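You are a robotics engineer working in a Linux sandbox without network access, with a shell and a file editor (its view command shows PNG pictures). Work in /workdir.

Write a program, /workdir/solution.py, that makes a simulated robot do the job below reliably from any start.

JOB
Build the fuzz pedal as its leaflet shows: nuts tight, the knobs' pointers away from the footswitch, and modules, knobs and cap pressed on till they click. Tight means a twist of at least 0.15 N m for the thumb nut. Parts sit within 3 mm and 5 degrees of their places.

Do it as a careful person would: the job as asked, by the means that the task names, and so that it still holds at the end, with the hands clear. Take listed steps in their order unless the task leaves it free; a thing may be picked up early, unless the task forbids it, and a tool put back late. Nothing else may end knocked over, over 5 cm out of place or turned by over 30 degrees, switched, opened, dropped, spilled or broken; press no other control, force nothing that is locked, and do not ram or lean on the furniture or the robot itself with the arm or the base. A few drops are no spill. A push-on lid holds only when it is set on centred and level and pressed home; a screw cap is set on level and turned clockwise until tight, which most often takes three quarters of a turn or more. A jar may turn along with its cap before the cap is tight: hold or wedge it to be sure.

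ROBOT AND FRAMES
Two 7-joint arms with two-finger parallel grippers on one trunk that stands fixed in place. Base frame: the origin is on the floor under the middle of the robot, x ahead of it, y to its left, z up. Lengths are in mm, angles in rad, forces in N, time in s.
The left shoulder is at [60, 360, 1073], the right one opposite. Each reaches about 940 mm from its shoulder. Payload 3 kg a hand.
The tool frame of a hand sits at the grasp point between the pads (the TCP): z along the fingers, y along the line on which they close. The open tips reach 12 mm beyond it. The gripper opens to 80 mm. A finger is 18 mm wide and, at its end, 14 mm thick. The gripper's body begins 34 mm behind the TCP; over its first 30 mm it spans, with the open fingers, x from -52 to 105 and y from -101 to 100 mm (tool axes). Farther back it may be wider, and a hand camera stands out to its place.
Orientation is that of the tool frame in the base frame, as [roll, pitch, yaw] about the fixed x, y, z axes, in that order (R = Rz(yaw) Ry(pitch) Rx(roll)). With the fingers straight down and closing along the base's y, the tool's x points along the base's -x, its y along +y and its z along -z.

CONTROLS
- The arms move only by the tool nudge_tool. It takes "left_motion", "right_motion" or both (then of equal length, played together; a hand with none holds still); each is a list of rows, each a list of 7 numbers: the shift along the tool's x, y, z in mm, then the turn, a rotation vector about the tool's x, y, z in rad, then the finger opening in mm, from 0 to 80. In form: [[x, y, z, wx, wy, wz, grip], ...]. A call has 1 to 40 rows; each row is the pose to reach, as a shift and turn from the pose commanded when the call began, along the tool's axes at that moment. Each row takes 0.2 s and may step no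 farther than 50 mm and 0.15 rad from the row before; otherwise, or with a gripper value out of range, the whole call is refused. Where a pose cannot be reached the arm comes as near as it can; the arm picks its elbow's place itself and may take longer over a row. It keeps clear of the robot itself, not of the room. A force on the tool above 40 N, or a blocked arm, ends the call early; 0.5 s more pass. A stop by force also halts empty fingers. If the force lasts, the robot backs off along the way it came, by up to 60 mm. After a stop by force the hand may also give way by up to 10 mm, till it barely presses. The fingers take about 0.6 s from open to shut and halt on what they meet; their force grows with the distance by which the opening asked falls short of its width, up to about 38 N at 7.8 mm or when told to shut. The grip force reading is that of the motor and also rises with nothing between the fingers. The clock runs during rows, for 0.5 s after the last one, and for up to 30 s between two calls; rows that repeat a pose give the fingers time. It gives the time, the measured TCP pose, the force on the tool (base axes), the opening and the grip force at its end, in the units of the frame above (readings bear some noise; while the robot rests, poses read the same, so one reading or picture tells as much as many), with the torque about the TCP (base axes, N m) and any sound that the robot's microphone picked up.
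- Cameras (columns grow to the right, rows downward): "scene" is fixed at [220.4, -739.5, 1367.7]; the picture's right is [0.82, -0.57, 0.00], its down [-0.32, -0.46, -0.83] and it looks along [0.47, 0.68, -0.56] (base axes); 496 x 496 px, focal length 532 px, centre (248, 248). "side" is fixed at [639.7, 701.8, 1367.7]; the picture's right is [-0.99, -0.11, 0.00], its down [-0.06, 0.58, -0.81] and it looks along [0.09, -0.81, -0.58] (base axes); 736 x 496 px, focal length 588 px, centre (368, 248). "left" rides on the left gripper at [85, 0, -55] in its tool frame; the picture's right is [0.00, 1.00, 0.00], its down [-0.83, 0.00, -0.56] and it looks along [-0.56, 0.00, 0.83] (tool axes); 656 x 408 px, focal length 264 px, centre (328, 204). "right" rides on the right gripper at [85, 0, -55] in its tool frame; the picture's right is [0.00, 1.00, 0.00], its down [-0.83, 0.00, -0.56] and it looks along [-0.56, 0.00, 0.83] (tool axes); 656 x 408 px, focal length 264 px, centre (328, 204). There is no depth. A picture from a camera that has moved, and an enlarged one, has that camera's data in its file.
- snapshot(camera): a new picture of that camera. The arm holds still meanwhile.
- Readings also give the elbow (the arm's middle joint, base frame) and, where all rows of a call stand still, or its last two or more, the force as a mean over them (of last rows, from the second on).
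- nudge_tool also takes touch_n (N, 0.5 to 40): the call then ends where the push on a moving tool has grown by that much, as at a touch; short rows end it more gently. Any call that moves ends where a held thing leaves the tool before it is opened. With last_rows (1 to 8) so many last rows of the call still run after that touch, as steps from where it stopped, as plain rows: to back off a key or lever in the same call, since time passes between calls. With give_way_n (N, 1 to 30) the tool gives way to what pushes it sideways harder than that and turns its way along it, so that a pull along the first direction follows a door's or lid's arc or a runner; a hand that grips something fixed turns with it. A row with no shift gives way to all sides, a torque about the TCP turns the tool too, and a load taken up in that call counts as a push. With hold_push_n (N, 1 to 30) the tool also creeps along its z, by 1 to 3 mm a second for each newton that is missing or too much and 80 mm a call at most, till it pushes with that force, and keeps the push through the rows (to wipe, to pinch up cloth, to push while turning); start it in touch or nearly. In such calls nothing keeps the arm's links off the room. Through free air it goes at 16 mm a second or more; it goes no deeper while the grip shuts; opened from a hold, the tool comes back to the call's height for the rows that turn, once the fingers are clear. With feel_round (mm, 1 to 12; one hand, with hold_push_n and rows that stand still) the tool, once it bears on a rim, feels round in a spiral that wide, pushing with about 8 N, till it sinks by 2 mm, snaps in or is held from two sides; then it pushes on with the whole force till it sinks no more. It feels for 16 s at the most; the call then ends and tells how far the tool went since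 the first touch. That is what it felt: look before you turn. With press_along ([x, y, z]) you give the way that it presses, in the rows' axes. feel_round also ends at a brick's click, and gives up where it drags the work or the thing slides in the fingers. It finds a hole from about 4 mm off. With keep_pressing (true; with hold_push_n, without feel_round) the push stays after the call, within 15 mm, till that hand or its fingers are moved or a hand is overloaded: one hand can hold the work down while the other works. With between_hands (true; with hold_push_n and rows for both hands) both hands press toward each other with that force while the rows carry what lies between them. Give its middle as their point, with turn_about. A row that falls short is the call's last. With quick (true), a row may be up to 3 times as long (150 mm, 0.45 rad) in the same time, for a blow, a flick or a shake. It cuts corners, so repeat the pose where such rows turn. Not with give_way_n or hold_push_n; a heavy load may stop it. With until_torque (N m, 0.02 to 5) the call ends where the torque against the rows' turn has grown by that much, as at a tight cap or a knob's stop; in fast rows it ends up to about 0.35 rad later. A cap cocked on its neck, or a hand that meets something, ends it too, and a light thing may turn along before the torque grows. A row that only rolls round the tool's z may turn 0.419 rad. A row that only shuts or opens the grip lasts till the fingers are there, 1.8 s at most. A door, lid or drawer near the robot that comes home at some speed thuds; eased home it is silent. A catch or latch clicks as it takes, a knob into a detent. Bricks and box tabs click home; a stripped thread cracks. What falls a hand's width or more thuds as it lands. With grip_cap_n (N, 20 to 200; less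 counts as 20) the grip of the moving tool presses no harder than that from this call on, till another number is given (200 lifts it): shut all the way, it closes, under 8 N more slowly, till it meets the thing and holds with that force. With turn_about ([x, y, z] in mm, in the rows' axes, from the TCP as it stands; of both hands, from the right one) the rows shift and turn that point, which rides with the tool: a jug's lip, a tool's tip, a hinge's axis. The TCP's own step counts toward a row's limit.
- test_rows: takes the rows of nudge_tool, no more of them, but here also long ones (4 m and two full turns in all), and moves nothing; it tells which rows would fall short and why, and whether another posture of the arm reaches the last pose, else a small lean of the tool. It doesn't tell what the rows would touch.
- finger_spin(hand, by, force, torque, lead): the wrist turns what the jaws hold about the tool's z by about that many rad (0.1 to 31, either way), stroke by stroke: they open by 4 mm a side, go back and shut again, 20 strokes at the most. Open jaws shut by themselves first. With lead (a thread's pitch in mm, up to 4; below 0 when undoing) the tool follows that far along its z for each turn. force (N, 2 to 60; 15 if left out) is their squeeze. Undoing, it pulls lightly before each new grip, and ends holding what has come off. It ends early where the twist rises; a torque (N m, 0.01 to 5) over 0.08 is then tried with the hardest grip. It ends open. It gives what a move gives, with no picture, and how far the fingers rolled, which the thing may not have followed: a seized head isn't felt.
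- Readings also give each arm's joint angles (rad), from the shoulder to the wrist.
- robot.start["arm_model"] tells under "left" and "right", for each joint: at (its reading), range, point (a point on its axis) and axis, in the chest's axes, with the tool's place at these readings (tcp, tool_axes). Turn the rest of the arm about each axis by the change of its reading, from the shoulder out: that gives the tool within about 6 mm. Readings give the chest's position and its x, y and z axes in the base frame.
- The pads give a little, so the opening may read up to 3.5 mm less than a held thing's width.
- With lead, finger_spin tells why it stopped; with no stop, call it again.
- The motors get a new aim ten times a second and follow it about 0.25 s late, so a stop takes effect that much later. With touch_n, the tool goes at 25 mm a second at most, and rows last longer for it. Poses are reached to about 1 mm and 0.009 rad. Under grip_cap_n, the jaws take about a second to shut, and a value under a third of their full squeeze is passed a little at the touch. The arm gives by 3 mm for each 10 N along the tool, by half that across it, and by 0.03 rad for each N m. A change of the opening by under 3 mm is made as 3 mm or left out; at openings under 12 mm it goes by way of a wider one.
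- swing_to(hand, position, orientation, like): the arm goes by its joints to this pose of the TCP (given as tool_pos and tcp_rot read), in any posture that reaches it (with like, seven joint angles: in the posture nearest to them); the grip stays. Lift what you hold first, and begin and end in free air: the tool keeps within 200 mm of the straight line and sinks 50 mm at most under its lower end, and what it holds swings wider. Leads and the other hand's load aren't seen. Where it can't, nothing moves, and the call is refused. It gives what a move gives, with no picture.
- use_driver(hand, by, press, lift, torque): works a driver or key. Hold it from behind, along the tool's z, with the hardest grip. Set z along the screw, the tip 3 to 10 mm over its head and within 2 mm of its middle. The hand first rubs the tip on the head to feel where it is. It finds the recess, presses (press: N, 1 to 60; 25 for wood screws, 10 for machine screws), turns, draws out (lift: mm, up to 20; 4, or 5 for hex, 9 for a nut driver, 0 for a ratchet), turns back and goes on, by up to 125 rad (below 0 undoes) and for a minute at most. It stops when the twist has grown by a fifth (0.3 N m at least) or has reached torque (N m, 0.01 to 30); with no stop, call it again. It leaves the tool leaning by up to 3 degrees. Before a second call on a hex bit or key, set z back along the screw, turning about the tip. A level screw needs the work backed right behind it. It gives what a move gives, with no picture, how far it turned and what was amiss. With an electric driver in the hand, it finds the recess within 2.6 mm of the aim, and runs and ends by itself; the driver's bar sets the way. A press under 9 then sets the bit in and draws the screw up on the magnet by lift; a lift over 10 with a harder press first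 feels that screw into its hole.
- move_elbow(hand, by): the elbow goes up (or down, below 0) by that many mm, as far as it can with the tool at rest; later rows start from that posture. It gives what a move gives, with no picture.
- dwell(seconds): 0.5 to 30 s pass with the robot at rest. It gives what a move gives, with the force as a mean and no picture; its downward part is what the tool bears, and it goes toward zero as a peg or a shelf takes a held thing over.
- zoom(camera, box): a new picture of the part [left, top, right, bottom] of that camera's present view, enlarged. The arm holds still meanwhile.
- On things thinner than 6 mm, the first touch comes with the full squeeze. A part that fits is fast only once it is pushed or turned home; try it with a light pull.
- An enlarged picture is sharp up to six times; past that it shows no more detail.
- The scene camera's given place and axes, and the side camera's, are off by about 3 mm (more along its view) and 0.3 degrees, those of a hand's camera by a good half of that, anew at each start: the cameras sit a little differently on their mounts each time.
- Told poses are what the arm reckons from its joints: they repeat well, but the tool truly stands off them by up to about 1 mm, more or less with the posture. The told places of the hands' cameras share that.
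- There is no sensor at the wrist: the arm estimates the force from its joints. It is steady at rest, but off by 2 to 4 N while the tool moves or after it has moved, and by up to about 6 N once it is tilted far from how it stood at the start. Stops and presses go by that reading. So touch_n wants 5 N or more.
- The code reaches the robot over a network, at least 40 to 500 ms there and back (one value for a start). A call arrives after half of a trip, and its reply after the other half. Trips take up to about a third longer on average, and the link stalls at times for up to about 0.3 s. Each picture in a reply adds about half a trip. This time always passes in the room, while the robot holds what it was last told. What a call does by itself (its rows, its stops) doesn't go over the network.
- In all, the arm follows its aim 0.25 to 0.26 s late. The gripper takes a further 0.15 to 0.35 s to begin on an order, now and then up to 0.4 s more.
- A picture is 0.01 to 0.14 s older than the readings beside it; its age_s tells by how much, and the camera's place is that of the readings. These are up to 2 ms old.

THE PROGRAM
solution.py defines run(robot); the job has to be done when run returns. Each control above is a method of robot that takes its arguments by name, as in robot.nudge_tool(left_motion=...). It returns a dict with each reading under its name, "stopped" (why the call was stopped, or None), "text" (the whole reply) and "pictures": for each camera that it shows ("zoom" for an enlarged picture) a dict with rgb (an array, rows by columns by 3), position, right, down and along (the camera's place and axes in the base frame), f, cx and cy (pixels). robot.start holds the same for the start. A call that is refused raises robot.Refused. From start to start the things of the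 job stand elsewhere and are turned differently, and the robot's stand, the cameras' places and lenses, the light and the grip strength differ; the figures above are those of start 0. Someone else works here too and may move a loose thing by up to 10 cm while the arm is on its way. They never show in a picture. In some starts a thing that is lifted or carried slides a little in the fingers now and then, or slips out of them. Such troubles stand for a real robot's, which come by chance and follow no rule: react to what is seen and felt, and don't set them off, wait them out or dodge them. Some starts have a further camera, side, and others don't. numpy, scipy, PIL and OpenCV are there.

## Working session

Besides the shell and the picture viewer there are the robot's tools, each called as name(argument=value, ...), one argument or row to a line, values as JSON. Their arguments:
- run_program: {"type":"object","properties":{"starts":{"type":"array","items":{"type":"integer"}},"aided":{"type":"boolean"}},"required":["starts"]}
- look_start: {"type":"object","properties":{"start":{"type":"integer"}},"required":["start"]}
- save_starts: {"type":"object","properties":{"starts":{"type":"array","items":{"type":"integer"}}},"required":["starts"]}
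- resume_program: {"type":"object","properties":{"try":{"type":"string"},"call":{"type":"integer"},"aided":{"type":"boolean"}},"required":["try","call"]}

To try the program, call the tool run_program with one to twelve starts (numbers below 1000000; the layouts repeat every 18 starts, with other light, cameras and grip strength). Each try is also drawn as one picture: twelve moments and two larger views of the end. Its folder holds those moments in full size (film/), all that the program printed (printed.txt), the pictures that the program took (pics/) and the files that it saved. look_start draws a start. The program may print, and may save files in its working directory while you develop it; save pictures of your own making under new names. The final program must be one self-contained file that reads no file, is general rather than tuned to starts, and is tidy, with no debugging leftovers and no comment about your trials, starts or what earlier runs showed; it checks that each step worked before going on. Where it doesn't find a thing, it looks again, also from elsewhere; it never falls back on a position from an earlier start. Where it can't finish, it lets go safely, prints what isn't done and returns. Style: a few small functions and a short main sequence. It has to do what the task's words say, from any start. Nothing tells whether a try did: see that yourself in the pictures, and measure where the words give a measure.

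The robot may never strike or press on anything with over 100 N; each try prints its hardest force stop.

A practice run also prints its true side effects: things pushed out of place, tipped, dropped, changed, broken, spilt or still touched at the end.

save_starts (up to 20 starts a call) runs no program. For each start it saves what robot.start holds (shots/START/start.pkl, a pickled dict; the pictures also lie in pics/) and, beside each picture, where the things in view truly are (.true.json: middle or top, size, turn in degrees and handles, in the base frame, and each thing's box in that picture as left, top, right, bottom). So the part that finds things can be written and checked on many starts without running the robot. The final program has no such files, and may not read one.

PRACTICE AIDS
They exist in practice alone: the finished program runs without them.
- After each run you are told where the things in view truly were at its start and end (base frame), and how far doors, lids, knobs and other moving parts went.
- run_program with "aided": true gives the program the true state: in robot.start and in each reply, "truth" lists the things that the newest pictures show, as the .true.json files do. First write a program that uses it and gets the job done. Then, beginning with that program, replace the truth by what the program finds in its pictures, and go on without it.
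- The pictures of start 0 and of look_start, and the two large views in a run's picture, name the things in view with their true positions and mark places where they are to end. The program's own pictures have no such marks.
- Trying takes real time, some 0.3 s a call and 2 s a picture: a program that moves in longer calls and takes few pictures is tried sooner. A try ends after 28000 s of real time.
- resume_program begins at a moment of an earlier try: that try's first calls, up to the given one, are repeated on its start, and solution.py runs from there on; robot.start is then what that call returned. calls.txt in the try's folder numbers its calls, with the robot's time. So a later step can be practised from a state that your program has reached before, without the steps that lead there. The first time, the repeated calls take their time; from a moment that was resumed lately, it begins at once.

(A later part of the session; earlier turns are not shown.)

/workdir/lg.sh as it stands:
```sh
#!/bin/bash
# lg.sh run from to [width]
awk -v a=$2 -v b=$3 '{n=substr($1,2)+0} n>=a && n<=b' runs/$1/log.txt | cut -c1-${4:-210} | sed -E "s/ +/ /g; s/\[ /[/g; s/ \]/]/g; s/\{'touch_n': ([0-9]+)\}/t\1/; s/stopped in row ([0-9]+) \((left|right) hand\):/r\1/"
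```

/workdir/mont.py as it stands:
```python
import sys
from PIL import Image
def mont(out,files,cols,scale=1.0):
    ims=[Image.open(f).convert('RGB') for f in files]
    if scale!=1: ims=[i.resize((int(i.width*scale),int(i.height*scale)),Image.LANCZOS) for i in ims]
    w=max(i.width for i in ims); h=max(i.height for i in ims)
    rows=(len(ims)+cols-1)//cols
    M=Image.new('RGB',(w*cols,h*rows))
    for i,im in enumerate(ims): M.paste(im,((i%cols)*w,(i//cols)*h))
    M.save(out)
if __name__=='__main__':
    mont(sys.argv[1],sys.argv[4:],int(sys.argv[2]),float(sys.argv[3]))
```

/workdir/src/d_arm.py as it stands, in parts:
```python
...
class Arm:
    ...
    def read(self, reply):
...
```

```bash
cd /workdir; for r in 36 37 38 39 40 42 44 45 46 47; do echo -n "$r: "; awk '/TAKE/{k=$4} /touch_n.: 6/{ if(k=="nut"||k=="knob"||k=="board"||k=="battery") {s=$0; sub(/.* e \[/,"",s); sub(/\].*/,"",s); n=split(s,a," "); printf "%s%.1f ", substr(k,1,1), a[n]-3}} /INSERTED/{printf "| "}' runs/036_start$r/log.txt | cut -c1-260; echo; done; n=$(grep "TOOK" runs/036_start47/log.txt | tail -1 | cut -c2-4); ./lg.sh 036_start47 266 300 190 | grep -v "t8 q"
```

```text
36: b9.4 b0.4 | b0.4 | | | | | | | n13.1 n11.9 n12.4 n12.0 n12.3 n12.7 n4.5 | n4.3 | k12.1 k12.4 k12.6 k12.5 k12.7 k12.8 

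37: b0.3 | b8.6 b8.4 b7.2 b8.9 b8.0 b8.4 b1.0 | b0.2 | | | | n12.7 n13.0 n12.2 n4.4 | n4.3 | k11.7 k1.6 | k11.4 k1.3 | k1.4 | | 

38: b0.1 | b-0.0 | | | | | | n12.7 n11.8 n12.1 n4.0 | n13.1 n12.9 n8.9 n7.9 n6.4 | 

39: b-0.0 | b0.4 | | | | | | n12.8 n12.7 n11.8 n11.5 n12.3 n3.8 | n3.8 | k1.5 | k11.9 k1.6 | k11.8 k1.6 | | 

40: b0.3 | b-0.3 | | | | | n12.4 n12.3 n4.1 | n17.7 n17.5 n16.9 n17.2 n17.3 n17.2 n17.0 n17.5 n17.2 n17.2 n17.0 n17.3 n16.3 n17.4 n17.3 n17.3 n17.4 n17.0 n17.3 n17.9 n17.4 n16.9 n16.8 n16.6 n16.3 

42: b8.7 b-0.1 | b6.2 b-0.5 | | | | | n11.8 n11.5 n12.3 n10.6 n11.7 n3.0 | n12.2 n12.1 n11.3 n11.3 n12.1 n12.5 n4.5 | 

44: b8.9 b0.1 | b-0.4 | | | | | n4.0 | n13.0 n12.6 n11.6 n12.6 n3.6 | 

45: b0.5 | b-0.5 | | | | | | | n12.7 n12.2 n11.9 n11.3 n3.4 | n10.3 n10.8 n10.5 n10.7 n10.5 n10.3 n1.3 | 

46: b-0.2 | b0.3 | | | | | n4.1 | n12.2 n11.7 n12.0 n11.1 n3.8 | k12.3 k2.1 | k1.5 | k1.1 | | 

47: b-0.3 | b0.2 | | | | n3.5 | n12.2 n11.8 n11.5 n12.2 n3.6 | 

[266 508s] l 11 [689.1 -44.81 834.37] e [-0.45 -0.43 -0.62] [-3. -1. 1.] F [0.5 0.9 -0.8] g 0.0 23.1 q [0.4 0.9 0.3 -0.3 1. -0.4]
[267 508s] refind nut m 0.79/6 [689.59 -44.78 817.07] yaw -31.0 lean 0.1 d [0.02 -0.02 -0.01] [-0. -0.1 -0.] | T [0.6 0.2 -0.4] yaw 14 tilt 0
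[268 508s] refind shut case m 0.64/6 [688.75 16.77 787.75] yaw -1.2 lean 0.1 d [-0.16 0.9 -0.33] [-0.1 -0.2 -0.2] | T [-0.2 0.8 -19.] yaw -1 tilt 0
[269 510s] l 3 [689.61 -43.95 834.49] e [0.5 -0.51 0.28] [-1. 1. -3.] F [0.1 1.2 -0.9] g 0.0 23.1 q 
[271 512s] refind nut m 0.79/6 [689.56 -44.23 810.71] yaw -31.5 lean 0.1 d [-0.01 0.02 0.01] [0. -0. -0.] | T [0.5 0.8 0.2] yaw 13 tilt 0
[272 512s] refind case m 1.00/6 [689.45 14.6 749.41] yaw -1.0 lean 0.1 d [0.64 -2.13 0.67] [-0. 0. 0.2] | T [1.4 -1.4 1.4] yaw -1 tilt 0
[274 516s] l 29 [690.15 -46.03 821.11] e [0.17 -0.44 15.24] [0. -0. -0.] F [0.1 0.6 1.3] g 0.0 23.0 t6 r8 TOUCH q 
[275 518s] l 4 [689.35 -44.83 834.31] e [-0.63 0.76 -0.56] [0. -0. -0.] F [-0.2 1.8 -0.4] g 0.0 23.0 q 
[277 519s] refind nut m 0.79/6 [690.08 -45.98 811.89] yaw -31.5 lean 0.7 d [-0.01 0.01 0.07] [0.7 0.4 -0.4] | T [0.1 -0.1 0.4] yaw 13 tilt 1
[278 519s] refind case m 0.64/6 [690.28 12.41 750.11] yaw -0.7 lean 0.1 d [0.83 -2.19 0.7] [-0. 0. 0.3] | T [2.2 -3.6 2.1] yaw -1 tilt 0
[280 525s] l 30 [691.63 -47.47 821.32] e [0.58 0.18 14.82] [-1. -3. -1.] F [0. -0.1 0.9] g 0.0 22.5 t6 r13 TOUCH q 
[281 526s] l 4 [690.73 -47.17 835.42] e [-0.32 0.48 -0.08] [1. 4. 3.] F [1.5 1. -0.8] g 0.0 22.5 q 
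[283 527s] refind nut m 0.83/6 [691.03 -47.29 811.58] yaw -31.4 lean 1.3 d [0.01 -0.05 0.1] [1.2 0.6 -0.8] | T [0.1 0.6 0.1] yaw 7 tilt 2
[284 527s] refind case m 0.73/6 [690.97 11.25 750.54] yaw -0.5 lean 0.1 d [0.69 -1.15 0.42] [-0. 0. 0.2] | T [2.9 -4.7 2.5] yaw -1 tilt 0
[286 533s] l 30 [692.28 -48.44 821.31] e [-0.46 0.09 14.49] [3. 3. 1.] F [-0.9 -0.5 1.6] g 0.0 22.5 t6 r12 TOUCH q 
[287 534s] l 4 [691.28 -49.34 835.61] e [-0.56 -0.81 -0.21] [-3. -1. -1.] F [0.6 0.7 -2.1] g 0.0 22.5 q 
[289 536s] refind nut m 0.82/6 [692.41 -49.33 812.48] yaw -31.0 lean 0.1 d [-0.12 0.17 0.13] [0.3 0.3 -0.5] | T [0.4 0.7 -0.] yaw 8 tilt 0
[290 536s] refind case m 0.88/26 [687. 18.04 750.04] yaw -0.7 lean 0.1 d [-3.98 6.78 -0.5] [0. -0. -0.2] | T [-1. 2.1 2.] yaw -1 tilt 0
[292 543s] l 29 [687.52 -41.07 821.35] e [-0.51 -0.06 15.18] [1. 4. -5.] F [0.8 1. 1.5] g 0.0 22.5 t6 r10 TOUCH q 
[293 544s] l 4 [687.72 -42.47 834.55] e [-0.03 -0.61 -0.62] [-0. -3. 1.] F [-1.2 2.2 -0.6] g 0.0 22.5 q 
[295 546s] refind nut m 0.82/6 [688.47 -42.8 811.92] yaw -31.0 lean 0.3 d [-0.04 0.04 0.18] [-0.1 0. -0.3] | T [0.4 0.2 0.4] yaw 8 tilt 0
[296 546s] refind case m 0.97/6 [688.03 16.15 750.57] yaw -0.3 lean 0.1 d [1.04 -1.88 0.53] [-0. 0. 0.4] | T [-0. 0.2 2.5] yaw -1 tilt 0
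[298 554s] l 30 [688.39 -43.56 813.12] e [-0.08 -0.29 6.58] [-0. -6. -2.] F [1.7 0.8 1.4] g 0.0 22.5 t6 r26 TOUCH q 
[298 554s] INSERTED nut [-0.73 -0.16 3.59] yaw -0.1 lean 0.3
[299 559s] screw 1.59 0.4 q -0.31>2.04 [688.39 -42.66 812.62] F [-1.2 1.6 -0.7] T -0.06 32.6 
[300 559s] REFUSED row 3 steps farther than a row can; nothing moved
[300 559s] TROUBLE row 3 steps farther than a row can; nothing moved attempt>mount>put_in>tighten>screw>nudge>call>_answer
```

```bash
cd /workdir; o=runs/036_start47/o; ls $o | sed -n '/0267/,/0297/p' | tr '\n' ' '; python3 mont.py v/a.png 2 1 $o/0268* $o/0271* $o/0272* $o/0278*
```

```text
0267_nut.jpg 0268_shut case.jpg 0271_nut.jpg 0272_case.jpg 0277_nut.jpg 0278_case.jpg 0283_nut.jpg 0284_case.jpg 0289_nut.jpg 0290_case.jpg 0295_nut.jpg 0296_case.jpg 
```

View /workdir/v/a.png

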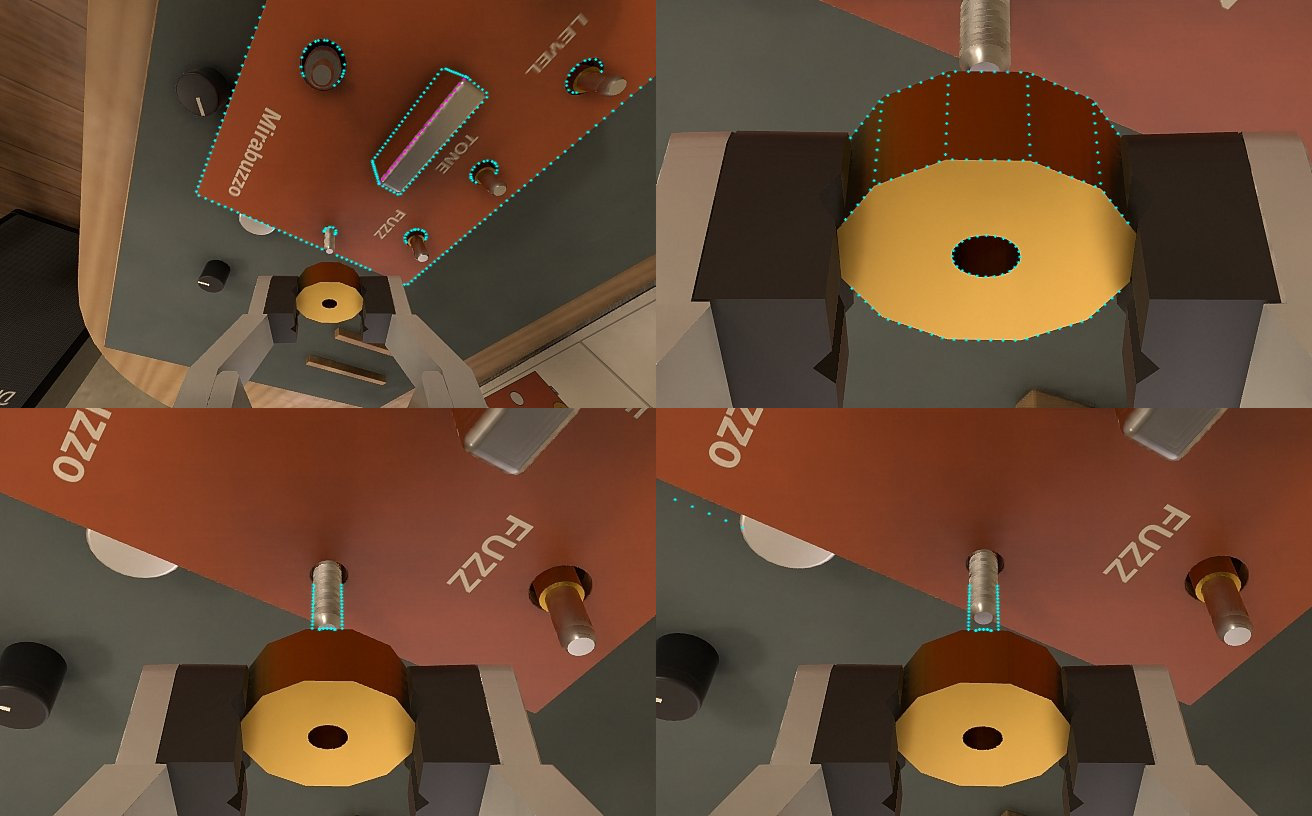

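```bash
cd /workdir; ./lg.sh 036_start37 84 133 200 | grep -E "refind|REFIND|t6|INS|TOOK|TROUB|fit" | cut -c1-170; ./lg.sh 036_start47 62 72 200 | grep -E "refind|REFIND|t6|INS|TOOK|TROUB|fit| g 3" | cut -c1-170;  ./lg.sh 036_start37 443 444 200;  ./lg.sh 036_start39 466 467 200; python3 mont.py v/a.png 2 1 runs/036_start37/o/0133* runs/036_start47/o/0071* runs/036_start37/o/0444* runs/036_start39/o/0467*
```

```text
[86 178s] refind board m 0.72/6 [687.92 -1.97 813.05] yaw -1.0 lean 0.3 d [-0.01 -0. 0.02] [-0. 0. 0.1] | T [-0.6 -0.9 0.] yaw -1 tilt 0
[87 178s] refind case m 0.79/6 [688.22 -0.89 745.62] yaw -0.6 lean 0.0 d [-0.09 1.69 -2.16] [0.1 -0. 0.2] | T [-0.8 1.1 -2.4] yaw -1 tilt 0
[90 186s] refind board m 0.70/6 [687.98 -0.99 771.25] yaw -0.3 lean 0.4 d [-0.01 -0.01 0.02] [0.1 0. 0.1] | T [-0.7 -1. 0.3] yaw 0 tilt 1
[91 186s] refind case m 0.38/26 [688.01 -1.52 746.33] yaw 0.3 lean 0.0 d [-0.2 -0.63 0.71] [0. 0. 0.9] | T [-1. 0.5 -1.7] yaw -1 tilt 0
[93 196s] l 20 [652.27 -1.54 792.39] e [-0.01 0. 11.58] [-2. -4. -3.] F [0.8 2.3 1.4] g 0.0 17.1 t6 r5 TOUCH q 
[96 201s] refind board m 0.69/6 [687.77 -1.33 771.8] yaw 0.8 lean 0.5 d [-0. 0.09 0.29] [0.1 -0.4 0.1] | T [-0.8 -1.5 -0.2] yaw 1 tilt 1
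[97 201s] refind case m 0.41/26 [687.61 -1.72 746.61] yaw 0.5 lean 0.0 d [-0.4 -0.2 0.28] [0. 0. 0.2] | T [-1.4 0.3 -1.4] yaw -1 tilt 0
[99 212s] l 20 [652.73 -2.25 792.44] e [0.84 -0.4 11.39] [-3. -7. 5.] F [-0.7 1. 0.4] g 0.0 17.1 t6 r6 TOUCH q 
[102 216s] refind board m 0.70/6 [687.76 -0.57 771.56] yaw 0.4 lean 0.3 d [-0.04 0.04 0.35] [0.1 -0.5 0.1] | T [-0.7 -0.7 -0.4] yaw 0 tilt 0
[103 216s] refind case m 0.40/26 [687.64 -1.49 746.55] yaw 0.5 lean 0.0 d [0.03 0.23 -0.06] [0. 0. -0.] | T [-1.4 0.5 -1.5] yaw -1 tilt 0
[105 228s] l 20 [652.63 -1.58 791.18] e [-0.27 0.03 10.22] [2. 1. -3.] F [0.9 1.4 0.1] g 0.0 17.1 t6 r8 TOUCH q 
[108 232s] refind board m 0.69/6 [687.81 -1.33 771.38] yaw 0.3 lean 0.1 d [-0.02 0.01 0.13] [-0.1 -0.2 -0.] | T [-0.7 -1.3 -0.6] yaw 0 tilt 0
[109 232s] refind case m 0.43/26 [687.66 -1.02 746.67] yaw 0.9 lean 0.0 d [0.03 0.47 0.12] [0. -0. 0.4] | T [-1.3 -0. -1.4] yaw 0 tilt 0
[111 243s] l 21 [652.13 -0.17 792.98] e [-0.2 0.4 11.94] [-3. -2. 2.] F [0.5 1.1 2.] g 0.0 17.1 t6 r5 TOUCH q 
[114 248s] refind board m 0.70/6 [687.55 -0.76 770.69] yaw 1.0 lean 0.3 d [-0.02 0.01 0.21] [0.1 -0.4 0.1] | T [-0.9 -0.9 -0.3] yaw 1 tilt 0
[115 248s] refind case m 0.44/26 [687.87 -0.86 746.81] yaw 0.8 lean 0.0 d [0.21 0.16 0.14] [0. -0. -0.1] | T [-1.1 0.1 -1.2] yaw 0 tilt 0
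[117 258s] l 20 [652.53 -1.02 792.26] e [0.95 -0.34 11.04] [-2. -7. 2.] F [0.1 1.2 0.7] g 0.0 17.1 t6 r6 TOUCH q 
[120 263s] refind board m 0.70/6 [687.24 -0.38 772.74] yaw 0.9 lean 0.5 d [-0.06 0.03 0.47] [0.1 -0.7 0.] | T [-1.4 -0.4 -0.3] yaw 1 tilt 1
[121 263s] refind case m 0.42/26 [687.78 -0.96 746.81] yaw 0.8 lean 0.0 d [-0.09 -0.1 -0.] [0. -0. -0.] | T [-1.2 0. -1.2] yaw 0 tilt 0
[123 273s] l 20 [651.38 -2.1 792.6] e [-0.2 -0.27 11.38] [4. -1. 3.] F [1.4 1.4 1.7] g 0.0 17.1 t6 r5 TOUCH q 
[126 278s] refind board m 0.70/6 [688.43 -1.11 771.93] yaw 0.4 lean 0.3 d [-0.01 -0.04 0.18] [0.1 -0.2 -0.] | T [-1. -1. -0.1] yaw 0 tilt 0
[127 278s] refind case m 0.43/26 [687.9 -1.06 746.75] yaw 0.8 lean 0.0 d [0.11 -0.1 -0.06] [0. -0. -0.] | T [-1.1 -0.1 -1.3] yaw 0 tilt 0
[129 290s] l 19 [652.75 -2.08 785.09] e [0.02 0.13 3.98] [-2. 3. -1.] F [-0.3 -1.3 1.1] g 0.0 17.1 t6 r16 TOUCH q 
[129 290s] INSERTED board [0.22 -0.8 0.88] yaw -0.0 lean 0.2
[133 296s] REFIND FAILED case best 0.34 [687.9 -1.06 746.75] yaw 0.8 lean 0.0 d [0. 0. 0.] [0. -0. -0.] | T [-1.1 -0.1 -1.3] yaw 0 tilt 0
[133 296s] TROUBLE the case is not seen where it should be attempt>mount>check_seat>seen_in_place>see_pedal>refind>required
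[64 121s] refind battery m 0.96/6 [659.85 51.84 768.19] yaw -0.1 lean 0.2 d [0.01 0.02 0.03] [-0. 0. -0.] | T [-1.4 0.9 -0.3] yaw 0 tilt 0
[65 121s] refind case m 0.89/6 [689.51 13.76 748.01] yaw 0.1 lean 0.0 d [0.02 0.14 -0.12] [0. -0. 0.1] | T [0.5 0.7 -0.] yaw 0 tilt 0
[67 128s] l 21 [658.98 51.49 776.22] e [0.07 -0.19 2.68] [1. -2. -6.] F [-0.6 1.7 4.2] g 0.0 25.6 t6 q 
[67 128s] INSERTED battery [0.11 -0.18 -0.32] yaw -0.3 lean 0.1
[71 133s] REFIND FAILED case best 0.37 [689.51 13.76 748.01] yaw 0.1 lean 0.0 d [0. 0. 0.] [0. -0. 0.] | T [1.5 -0.3 -0.] yaw -1 tilt 0
[71 133s] TROUBLE the case is not seen where it should be attempt>mount>check_seat>seen_in_place>see_pedal>refind>required
[443 978s] refind nut m 0.80/6 [690.65 -61.36 817.57] yaw 28.0 lean 0.3 d [0.02 -0.1 0.06] [-0.2 0. -1.6] | T [0.6 0.7 -0.9] yaw 6 tilt 0
[444 978s] REFIND FAILED shut case best 0.29 [689.1 -0.45 787.8] yaw -0.4 lean 0.2 d [0. 0. 0.] [-0. -0. -0.] | T [-8.9 -0.5 -19.] yaw 8 tilt 0
[444 978s] TROUBLE the lid is not seen where it should be attempt>mount>put_in>insert>see_pedal>refind>required
[466 878s] refind nut m 0.78/6 [691.05 -57.99 817.23] yaw -1.8 lean 0.2 d [-0.02 0.03 -0.03] [-0. 0. 0.2] | T [0.1 1. -0.3] yaw -47 tilt 0
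[467 878s] REFIND FAILED shut case best 0.26 [690.8 2.05 788.4] yaw -1.9 lean 0.1 d [0. 0. 0.] [-0. 0. -0.] | T [-4.2 0. -18.4] yaw 2 tilt 0
[467 878s] TROUBLE the lid is not seen where it should be attempt>mount>put_in>insert>see_pedal>refind>required
```

View /workdir/v/a.png

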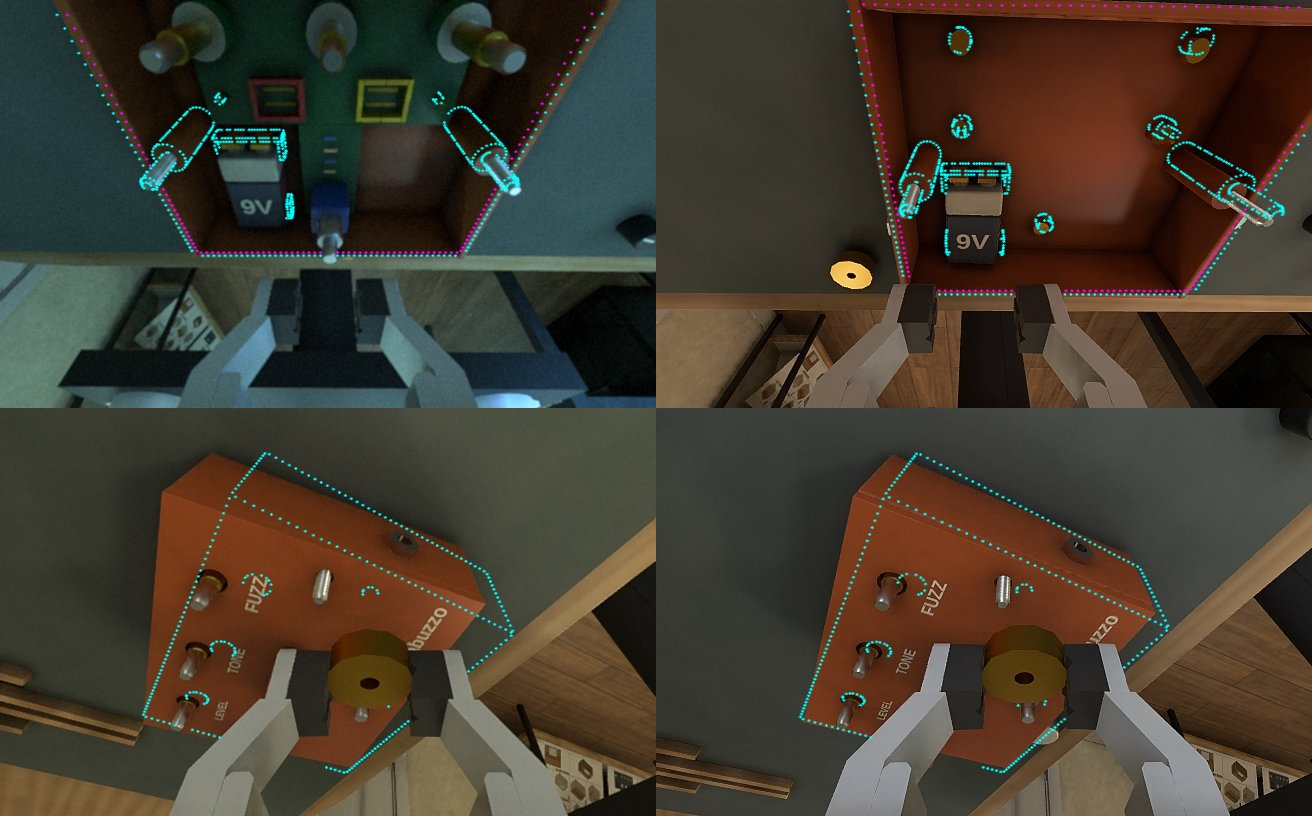

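```bash
cd /workdir; python3 mont.py v/a.png 2 1 runs/036_start37/o/0087* runs/036_start37/o/0091* $(ls runs/036_start36/o/*board* | tail -2) runs/036_start36/o/0219* runs/036_start36/o/0220*;  ./lg.sh 036_start36 755 800 200 | grep -E "refind|REFIND|t6|INS|TOOK|TROUB|fit" | cut -c1-170 | head -16
```

```text
[755 1387s] refind knob m 0.86/6 [633.11 -168.98 748.35] yaw 34.4 lean 0.7 d [-0.08 0.53 0.08] [0.3 -0.1 0.3] | T [0.1 1.9 0.6] yaw 36 tilt 0
[758 1391s] refind knob m 0.98/6 [731.02 65. 816.93] yaw 0.5 lean 0.4 d [-0.14 -0.3 -0.24] [0.4 0.2 0.3] | T [0. 1. 0.2] yaw 1 tilt 1
[759 1391s] refind shut case m 0.85/6 [689.78 21.98 787.29] yaw -0.1 lean 0.1 d [-1.7 -1.18 -0.82] [-0.1 0. -0.2] | T [-1.2 -0. -19.5] yaw 0 tilt 0
[762 1394s] refind knob m 0.99/6 [730.16 63.96 809.92] yaw 0.1 lean 0.3 d [0.06 0.09 0.08] [-0. 0.2 0.1] | T [0.2 1. 0.2] yaw 1 tilt 1
[763 1394s] refind board m 0.50/26 [689.69 21.21 759.85] yaw -1.1 lean 0.1 d [-0.1 -0.75 -0.44] [0. -0. -1.] | T [-1.8 -1.8 -0.2] yaw 0 tilt 0
[765 1404s] l 27 [730.59 62.01 820.26] e [0.29 -0.31 15.1] [-0. 2. -0.] F [-0.9 2.1 1.6] g 0.0 17.6 t6 r8 TOUCH q 
[768 1407s] refind knob m 0.99/6 [730.4 62.26 809.78] yaw -1.0 lean 0.4 d [-0.01 0.01 0.01] [0.5 -0.1 0.1] | T [0.4 1.2 0.1] yaw 0 tilt 0
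[769 1407s] refind board m 0.52/26 [689.72 20.73 759.56] yaw -1.2 lean 0.1 d [0.02 -0.48 -0.28] [0. -0. -0.1] | T [-1.8 -2.3 -0.4] yaw 0 tilt 0
[771 1417s] l 26 [730.53 61.82 820.32] e [0.09 0.02 15.44] [-1. -2. -4.] F [-0.9 -0.2 1.1] g 0.0 17.6 t6 r7 TOUCH q 
[774 1420s] refind knob m 0.99/6 [730.51 62.53 809.65] yaw -0.9 lean 0.5 d [0. 0.02 0.02] [0.4 -0.1 0.1] | T [0.5 1.5 -0.1] yaw 0 tilt 0
[775 1420s] refind board m 0.49/26 [689.56 20.8 759.28] yaw -1.3 lean 0.1 d [-0.16 0.06 -0.28] [0. -0. -0.1] | T [-2. -2.2 -0.7] yaw 0 tilt 0
[777 1430s] l 27 [731.18 62.35 820.17] e [-0.06 0.49 15.59] [-2. -3. -1.] F [0.1 0.3 2.4] g 0.0 17.6 t6 r9 TOUCH q 
[780 1432s] refind knob m 0.99/6 [730.27 61.39 809.55] yaw -1.3 lean 0.6 d [-0.01 0.02 0.04] [0.7 -0.1 0.] | T [0.2 1.3 -0.2] yaw 0 tilt 0
[781 1432s] refind board m 0.48/26 [689.54 20.67 759.26] yaw -1.4 lean 0.1 d [-0.02 -0.14 -0.02] [0. -0. -0.1] | T [-2. -2.3 -0.7] yaw 0 tilt 0
[783 1442s] l 27 [731.4 62.53 820.03] e [0.73 -0.08 15.5] [0. 5. 1.] F [-1. 0.7 1.] g 0.0 17.6 t6 r6 TOUCH q 
[786 1445s] refind knob m 0.98/6 [730.33 62.01 809.21] yaw -1.1 lean 0.5 d [0.02 0.06 0.05] [0.4 -0. 0.2] | T [0.3 1. 0.5] yaw 0 tilt 0
```

View /workdir/v/a.png

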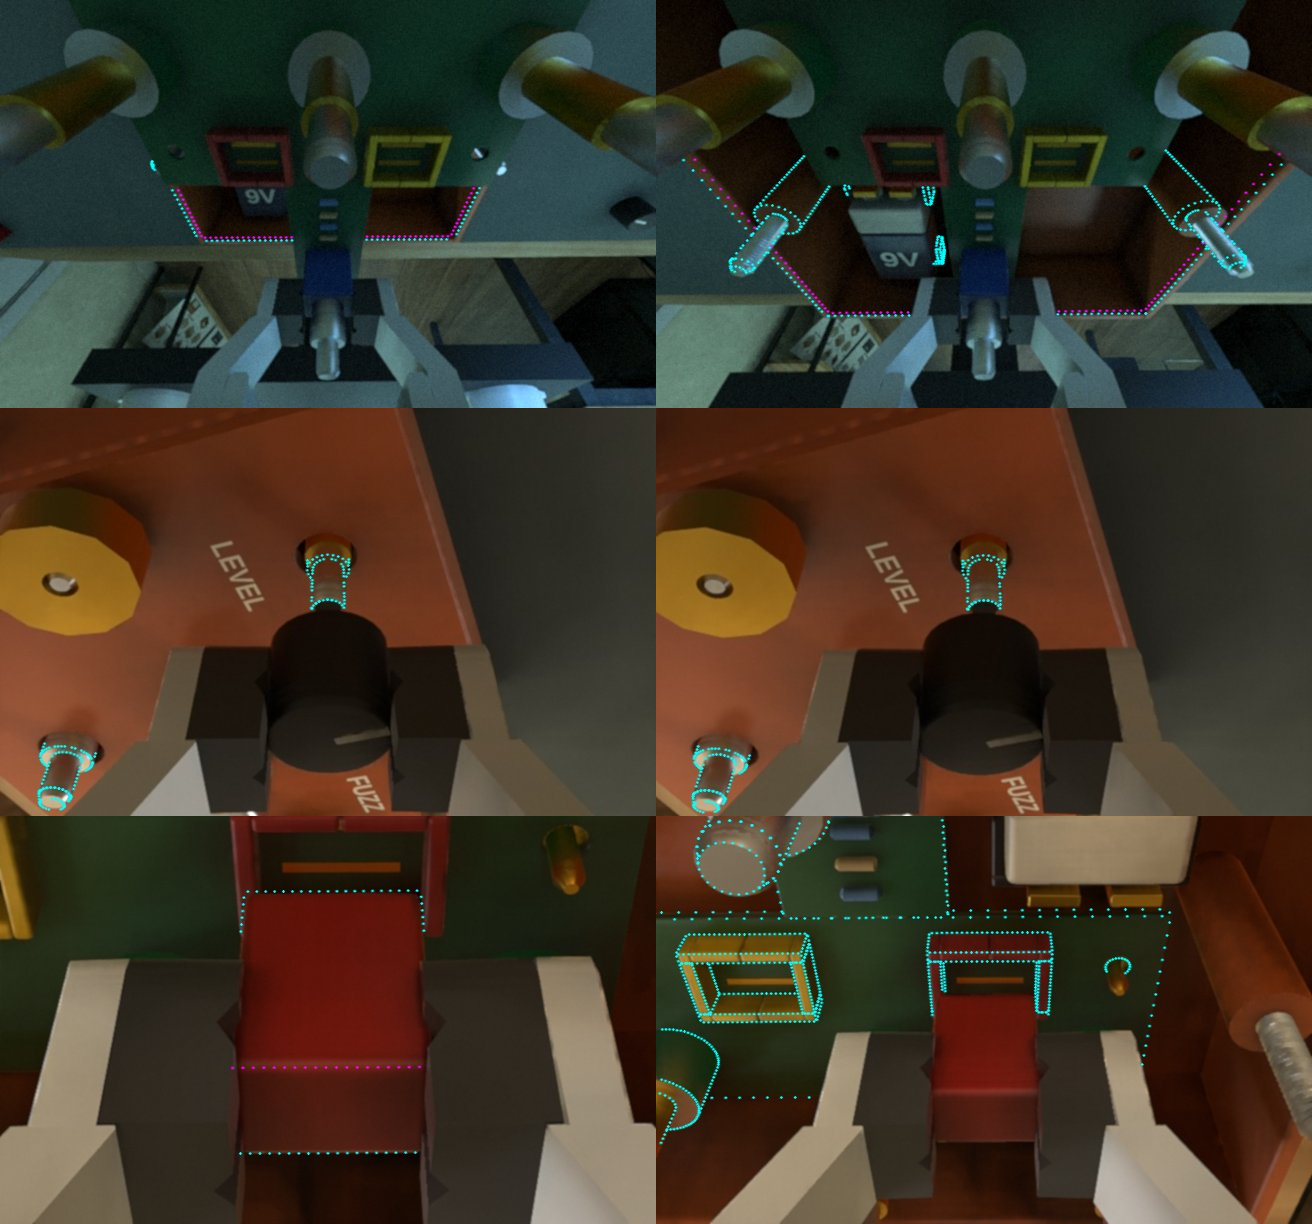

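```bash
cd /workdir; ./lg.sh 036_start38 478 532 200 | grep -E "refind nut|REFIND|t6|INS|TOOK|TROUB|screw" | cut -c1-190 | head -28; for s in "38 66 73" "43 166 170" ; do set -- $s; ./lg.sh 036_start$1 $2 $3 200 | grep -vE "t8 q|t10 q" | cut -c1-170; done; for s in "45 249 251" "45 406 408" "46 71 73" "46 167 169"; do set -- $s; ./lg.sh 036_start$1 $2 $3 220 | grep -v TROUB| cut -c1-200; done
```

```text
[479 861s] TOOK right w 24.2 cost 0.03 tilt 0.01 final
[480 861s] refind nut m 0.81/6 [599.53 92.04 747.65] yaw -5.8 lean 0.4 d [-0.32 0.11 0.49] [-0.1 -0.1 0.8] | T [-0.5 0.1 0.2] yaw -121 tilt 0
[483 865s] refind nut m 0.83/6 [690.19 -61.91 816.75] yaw -2.4 lean 0.4 d [-0.18 0.06 0.09] [0. 0.4 -1.5] | T [-0.8 0.1 -0.7] yaw -116 tilt 0
[487 869s] refind nut m 0.82/6 [690.58 -57.91 809.37] yaw -2.3 lean 0.1 d [-0.04 -0.01 0.03] [-0. 0.1 -0.9] | T [-1.4 0.1 -0.1] yaw -115 tilt 0
[490 874s] r 30 [693.36 -58.6 820.87] e [0.34 0.28 16.11] [2. -3. -1.] F [-0.3 -0.2 1.7] g 0.0 22.4 t6 r8 TOUCH q 
[493 876s] refind nut m 0.84/6 [692.25 -59.21 810.05] yaw -3.8 lean 0.3 d [-0.06 0.02 0.05] [0. 0.2 -2.5] | T [-0.8 -0.2 -0.5] yaw -114 tilt 0
[496 882s] r 30 [695.29 -58.61 820.79] e [-0.28 0.25 15.91] [1. 2. 0.] F [1.1 -0.3 1.9] g 0.0 22.4 t6 r10 TOUCH q 
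[499 884s] refind nut m 0.83/6 [694.93 -58.17 810.75] yaw -2.5 lean 0.6 d [-0.01 -0.03 0.09] [-0.1 0.8 -1.5] | T [-1. -0.2 0.3] yaw -111 tilt 1
[502 891s] r 30 [700.2 -57.9 817.01] e [0.42 0.38 11.89] [-1. 3. 4.] F [0.3 -1.2 2.3] g 0.0 22.4 t6 r16 TOUCH q 
[505 894s] refind nut m 0.82/6 [698.01 -57.93 810.22] yaw -1.1 lean 1.0 d [-0.01 -0.02 0.05] [-0.2 1. -0.6] | T [-0.9 0.1 -0.3] yaw -108 tilt 1
[508 903s] r 29 [700.51 -57.39 816.43] e [-0.66 -0.48 10.87] [-2. -4. -3.] F [0.7 -1.9 1.9] g 0.0 22.4 t6 r17 TOUCH q 
[511 906s] refind nut m 0.82/6 [700.18 -57.42 811.2] yaw -0.8 lean 1.3 d [0.03 -0. 0.04] [-0.2 1.4 -0.5] | T [-0.7 0.6 -0.3] yaw -107 tilt 2
[514 916s] r 30 [703.69 -57.23 815.87] e [0.92 0.43 9.42] [-1. 0. 1.] F [0.3 -1.1 0.4] g 0.0 22.4 t6 r19 TOUCH q 
[514 916s] INSERTED nut [0.21 0.95 6.42] yaw 0.0 lean 0.0
[515 921s] screw 1.06 0.4 q 0.22>-2.56 [703.29 -57.33 815.47] F [0.5 -1.2 0.7] T 0.17 33.4 
[516 927s] screw 3.84 0.4 q -2.56>-2.88 [702.69 -57.33 815.17] F [-0.6 -0.2 -0.4] T -0.1 33.1 
[517 936s] screw 4.15 0.4 q -2.88>-2.91 [703.39 -56.93 815.27] F [0.1 -2.5 1.2] T 0.07 33.1 
[518 944s] screw 4.19 0.4 q -2.91>-2.91 [703.39 -57.83 814.77] F [1.1 -3.1 0.6] T 0.1 32.7 
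[519 951s] screw 4.18 0.4 q -2.91>-2.92 [703.19 -57.83 814.27] F [0.9 -1.1 0.4] T 0.09 33.1 
[520 958s] screw 4.20 0.4 q -2.92>-2.91 [703.79 -57.53 813.77] F [0.2 -0.8 0.2] T 0.14 33.1 
[521 966s] screw 4.19 0.4 q -2.91>-2.92 [704.19 -57.13 813.57] F [1.5 -1.3 -0.8] T 0.06 33.1 
[522 974s] screw 4.19 0.4 q -2.92>-2.90 [703.59 -57.33 812.37] F [0.7 -0.3 0.5] T 0.05 33.1 
[523 984s] screw 4.18 0.4 q -2.90>-2.93 [703.49 -57.73 812.27] F [0.9 -1.6 -0.1] T 0.18 33.1 
[524 991s] screw 4.20 0.4 q -2.93>-2.91 [703.69 -57.13 811.77] F [0.4 -1.2 0.1] T 0.11 33.1 
[525 998s] screw 4.19 0.4 q -2.91>-2.92 [703.59 -57.13 811.27] F [0. -0.4 0.1] T 0.13 33.1 
[526 1005s] screw 4.19 0.4 q -2.92>-2.91 [703.19 -56.93 810.67] F [0.2 -0.1 0.1] T 0.23 33.1 
[527 1012s] screw 4.18 0.4 q -2.91>-2.92 [704.29 -57.53 809.67] F [0.4 -0.7 1.3] T 0.11 33.1 
[528 1021s] screw 4.19 0.4 q -2.92>-2.92 [703.99 -57.33 809.77] F [0.9 -1.8 0.7] T 0.08 33.1 
[66 129s] l 9 [641.22 304.73 834.81] e [0.14 -0.46 -0.61] [-1. 0. 4.] F [-0.6 1.7 2.] g 32.4 31.9 q [0.1 0.5 0. -0. 0.6 -1.9]
[67 129s] locate battery r 1.85 m 0.87 [641.55 304.79 748.38] yaw -115.7 lean 0.4 d [0.79 0.39 0.96] [-0. -0. 0.] | T [1.1 0.9 -0.1] yaw -116 tilt 0
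[68 131s] l 3 [641.79 305.92 816.34] e [-0.13 0.38 -0.05] [-3. -2. 3.] F [-0.6 1. 2.5] g 32.4 31.9 q 
[70 133s] fit battery m 0.42 [641.6 304.9 748.51] yaw -115.7 lean 0.7 d [0.03 0.07 0.14] [0.3 -0.1 0.] | T [21.1 91. 0.1] yaw -120 tilt 0
[73 137s] l 2 [642.33 305.7 771.05] e [-0.1 0. 0.] [1. 2. -2.] F [-2.1 0.6 0.7] g 0.0 0.0 q 
[73 137s] TROUBLE the fingers missed the battery attempt>mount>put_in>fetch>take>required
[167 285s] fit red m 0.51 [881.89 226.56 753.93] yaw 161.3 lean 90.3 d [0.01 -0. 0.03] [-0. -0.1 -0.] | T [73.9 8.6 -0.1] yaw 159 tilt 90
[170 290s] l 2 [869.92 230.63 763.5] e [0. 0. 0.] [-0. 0. 0.] F [0.1 2.3 0.5] g 0.0 0.0 q 
[170 290s] TROUBLE the fingers missed the red attempt>mount>put_in>fetch>take>required
[249 445s] refind red m 0.94/6 [702.46 19.07 771.87] yaw -1.2 lean 0.0 d [-0.44 -0.06 1.85] [-0.3 -0.5 -0.7] | T [-0.5 0.1 -0.6] yaw 179 tilt 179
[250 449s] l 5 [702.63 20.02 831.08] e [0. 0.8 -1.02] [2. 5. -1.] F [-1.1 -0.2 0.7] g 0.0 15.0 q 
[251 454s] l 20 [683.13 123.32 831.98] e [0.97 0.6 0.3] [-3. 4. 1.] F [0. 2.1 2.] g 0.0 0.0 r20 the held thing left the tool q [-0. 0.9 0.4 0.1 1.3 -0.7]
[406 717s] l 2 [596.77 -79.74 764.01] e [0. 0.1 0.] [-0. 0. 0.] F [0.2 0.5 2.1] g 0.0 15.0 q 
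[406 717s] TOOK left w 16 cost 1.71 tilt 0.42 aside [601.65 -94.02 765.55] yaw 0.0 lean 180.0
[407 719s] l 5 [596.17 -79.84 794.21] e [-0.6 -0.1 -0.04] [-0. 0. 0.] F [-0.2 1.7 -0.2] g 0.0 15.0 q 
[408 720s] l 20 [597.07 -85.34 794.11] e [0.02 14.49 -0.13] [-960. -645. 1196.] F [0.3 0.3 -1.] g 0.0 0.0 r6 the held thing left the tool q [0.8 0.8 -0.1 -0.7 0.7 1.]
[71 134s] l 2 [642.8 216.78 771.18] e [0. 0. 0.] [0. 0. -0.] F [0.3 0.7 0.2] g 0.0 25.5 q 
[71 134s] TOOK left w 26.4 cost 0.01 tilt 0.01 final
[72 134s] refind battery m 1.00/6 [644.51 217.85 747.79] yaw 20.5 lean 0.7 d [0.41 0.25 -0.26] [0.2 -0.2 0.1] | T [-0.8 0.3 -0.7] yaw 20 tilt 0
[73 136s] l 7 [642.96 217.32 834.33] e [0. 0.2 -0.55] [2. 1. 0.] F [0.5 -0.3 -0.5] g 0.0 0.0 r6 the held thing left the tool q 
[167 300s] refind red m 0.96/6 [703.64 30.4 772.12] yaw -0.8 lean 0.5 d [-0.16 0.02 0.88] [0.1 0.1 -0.2] | T [0.7 -0.6 0.6] yaw 179 tilt 180
[168 303s] r 5 [704.71 30.49 832.62] e [0.4 0.3 0.87] [-0. -0. -0.] F [-0.2 0.3 -0.4] g 0.0 15.0 q 
[169 306s] r 16 [661.51 -160.51 831.82] e [9.91 50.38 0.07] [-76. -211. 152.] F [-2. -0.6 -0.8] g 0.0 0.0 r12 the held thing left the tool q [0.2 0.7 -0. 0.7 1.2 0.6]
```

```bash
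cd /workdir; cat > /tmp/an.py <<'EOF'
import re,glob,numpy as np
np.set_printoptions(precision=1,suppress=True)
def vec(s): return np.array(s.split(),float)
for f in sorted(glob.glob('runs/036*/log.txt')):
    L=open(f).read().split('\n'); out=[]
    for i,l in enumerate(L):
        if 'TOOK' in l and 'final' in l and re.search('refind (red|yellow)',L[i+1]):
            fit=[x for x in L[i-8:i] if re.search(' fit (red|yellow)',x)][-1]
            loc=[x for x in L[i-12:i] if 'locate' in x][-1]
            tz=lambda x: vec(re.search(r'T \[(.*?)\]',x).group(1))[2]
            ds=[];res=None
            for x in L[i+1:i+20]:
                if re.search('refind (red|yellow)',x): ds.append(vec(re.search(r' d \[(.*?)\]',x).group(1))[2])
                if 'refind board' in x: bz=tz(x)
                if "'touch_n': 6" in x: res=vec(re.search(r' e \[(.*?)\]',x).group(1))[2]-3; break
            out.append(f'loc {tz(loc):+.1f} fit {tz(fit):+.1f} d {np.array(ds)} stop {res:.1f}' if res is not None else '')
    print(f[14:16],' || '.join(out[:3]))
EOF
python3 /tmp/an.py
```

```text
36 loc +0.2 fit +0.1 d [ 0.4 -0.2  0.5] stop 1.8 || loc -0.1 fit +0.7 d [ 0.4 -0.1  0.8] stop 5.8 || loc -0.8 fit -0.1 d [0.9 0.5 0.3] stop 6.1
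37 loc +0.0 fit +0.5 d [ 0.  -0.3  1.6] stop 6.3 || loc +0.3 fit +0.3 d [ 0.2 -0.2  0.5] stop 1.8 || loc -1.0 fit -0.4 d [ 0.4  1.4 -1. ] stop 1.7
38 loc +0.0 fit -0.5 d [0.3 0.4 0.3] stop 5.1 || loc -0.1 fit -0.1 d [ 0.5  1.5 -1. ] stop 5.0 || loc +0.0 fit -0.2 d [0.4 0.1 0.5] stop 1.8
39 loc +0.6 fit -0.2 d [ 0.6 -0.1  0.3] stop 4.9 || loc +0.6 fit +0.4 d [ 0.1 -0.9  0.1] stop 1.4 || loc +0.2 fit +0.8 d [ 0.5 -0.   0.2] stop 5.8
40 loc +0.3 fit +0.5 d [ 0.5 -0.3  0.1] stop -0.2 || loc -0.1 fit +0.3 d [ 0.4 -0.3  0.2] stop 2.7 || loc -0.4 fit +0.2 d [-0.   0.2  0. ] stop 1.2
41 loc +0.6 fit +0.1 d [ 0.2  1.1 -0.9] stop 1.4 || loc -0.5 fit -0.6 d [1.  0.2 0.1] stop 1.6
42 loc +0.0 fit +0.1 d [ 0.4  0.4 -0.1] stop 5.1 || loc +0.2 fit +0.2 d [ 0.4 -0.1  0.8] stop 4.7 || loc -0.6 fit -0.3 d [0.1 0.3 0.4] stop 4.4
43 loc -0.1 fit +0.9 d [-0.4 -0.1  0.3] stop 5.0 || loc -0.0 fit +0.5 d [-0.4 -0.2  0.6] stop 5.2 || loc +0.2 fit -0.8 d [1.2 0.  0.2] stop 1.2
44 loc -0.2 fit -0.1 d [ 0.2 -0.   1.1] stop 5.6 || loc +0.1 fit +0.0 d [ 0.4  0.5 -0.1] stop 0.0 || loc +0.0 fit -0.0 d [ 0.6 -0.2  0.5] stop 1.8
45 loc -0.4 fit +0.0 d [-0.4  1.4 -0.8] stop 5.1 || loc -0.4 fit -0.4 d [-0.4  0.2  0.4] stop 0.3 || loc -0.8 fit -0.5 d [ 0.7 -0.5  0.6] stop 5.0
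46 loc +0.3 fit -0.2 d [ 0.1 -0.   0.5] stop -0.0 || loc -0.1 fit +0.1 d [ 0.4 -2.2 -0.1] stop 1.7 || loc -0.3 fit +0.1 d [ 0.4  0.1 -0.1] stop 1.3
47 loc -0.3 fit -0.4 d [ 0.1 -0.1  0.2] stop 1.2 || loc +0.1 fit -0.0 d [ 0.6 -0.1  0.3] stop 1.4
```

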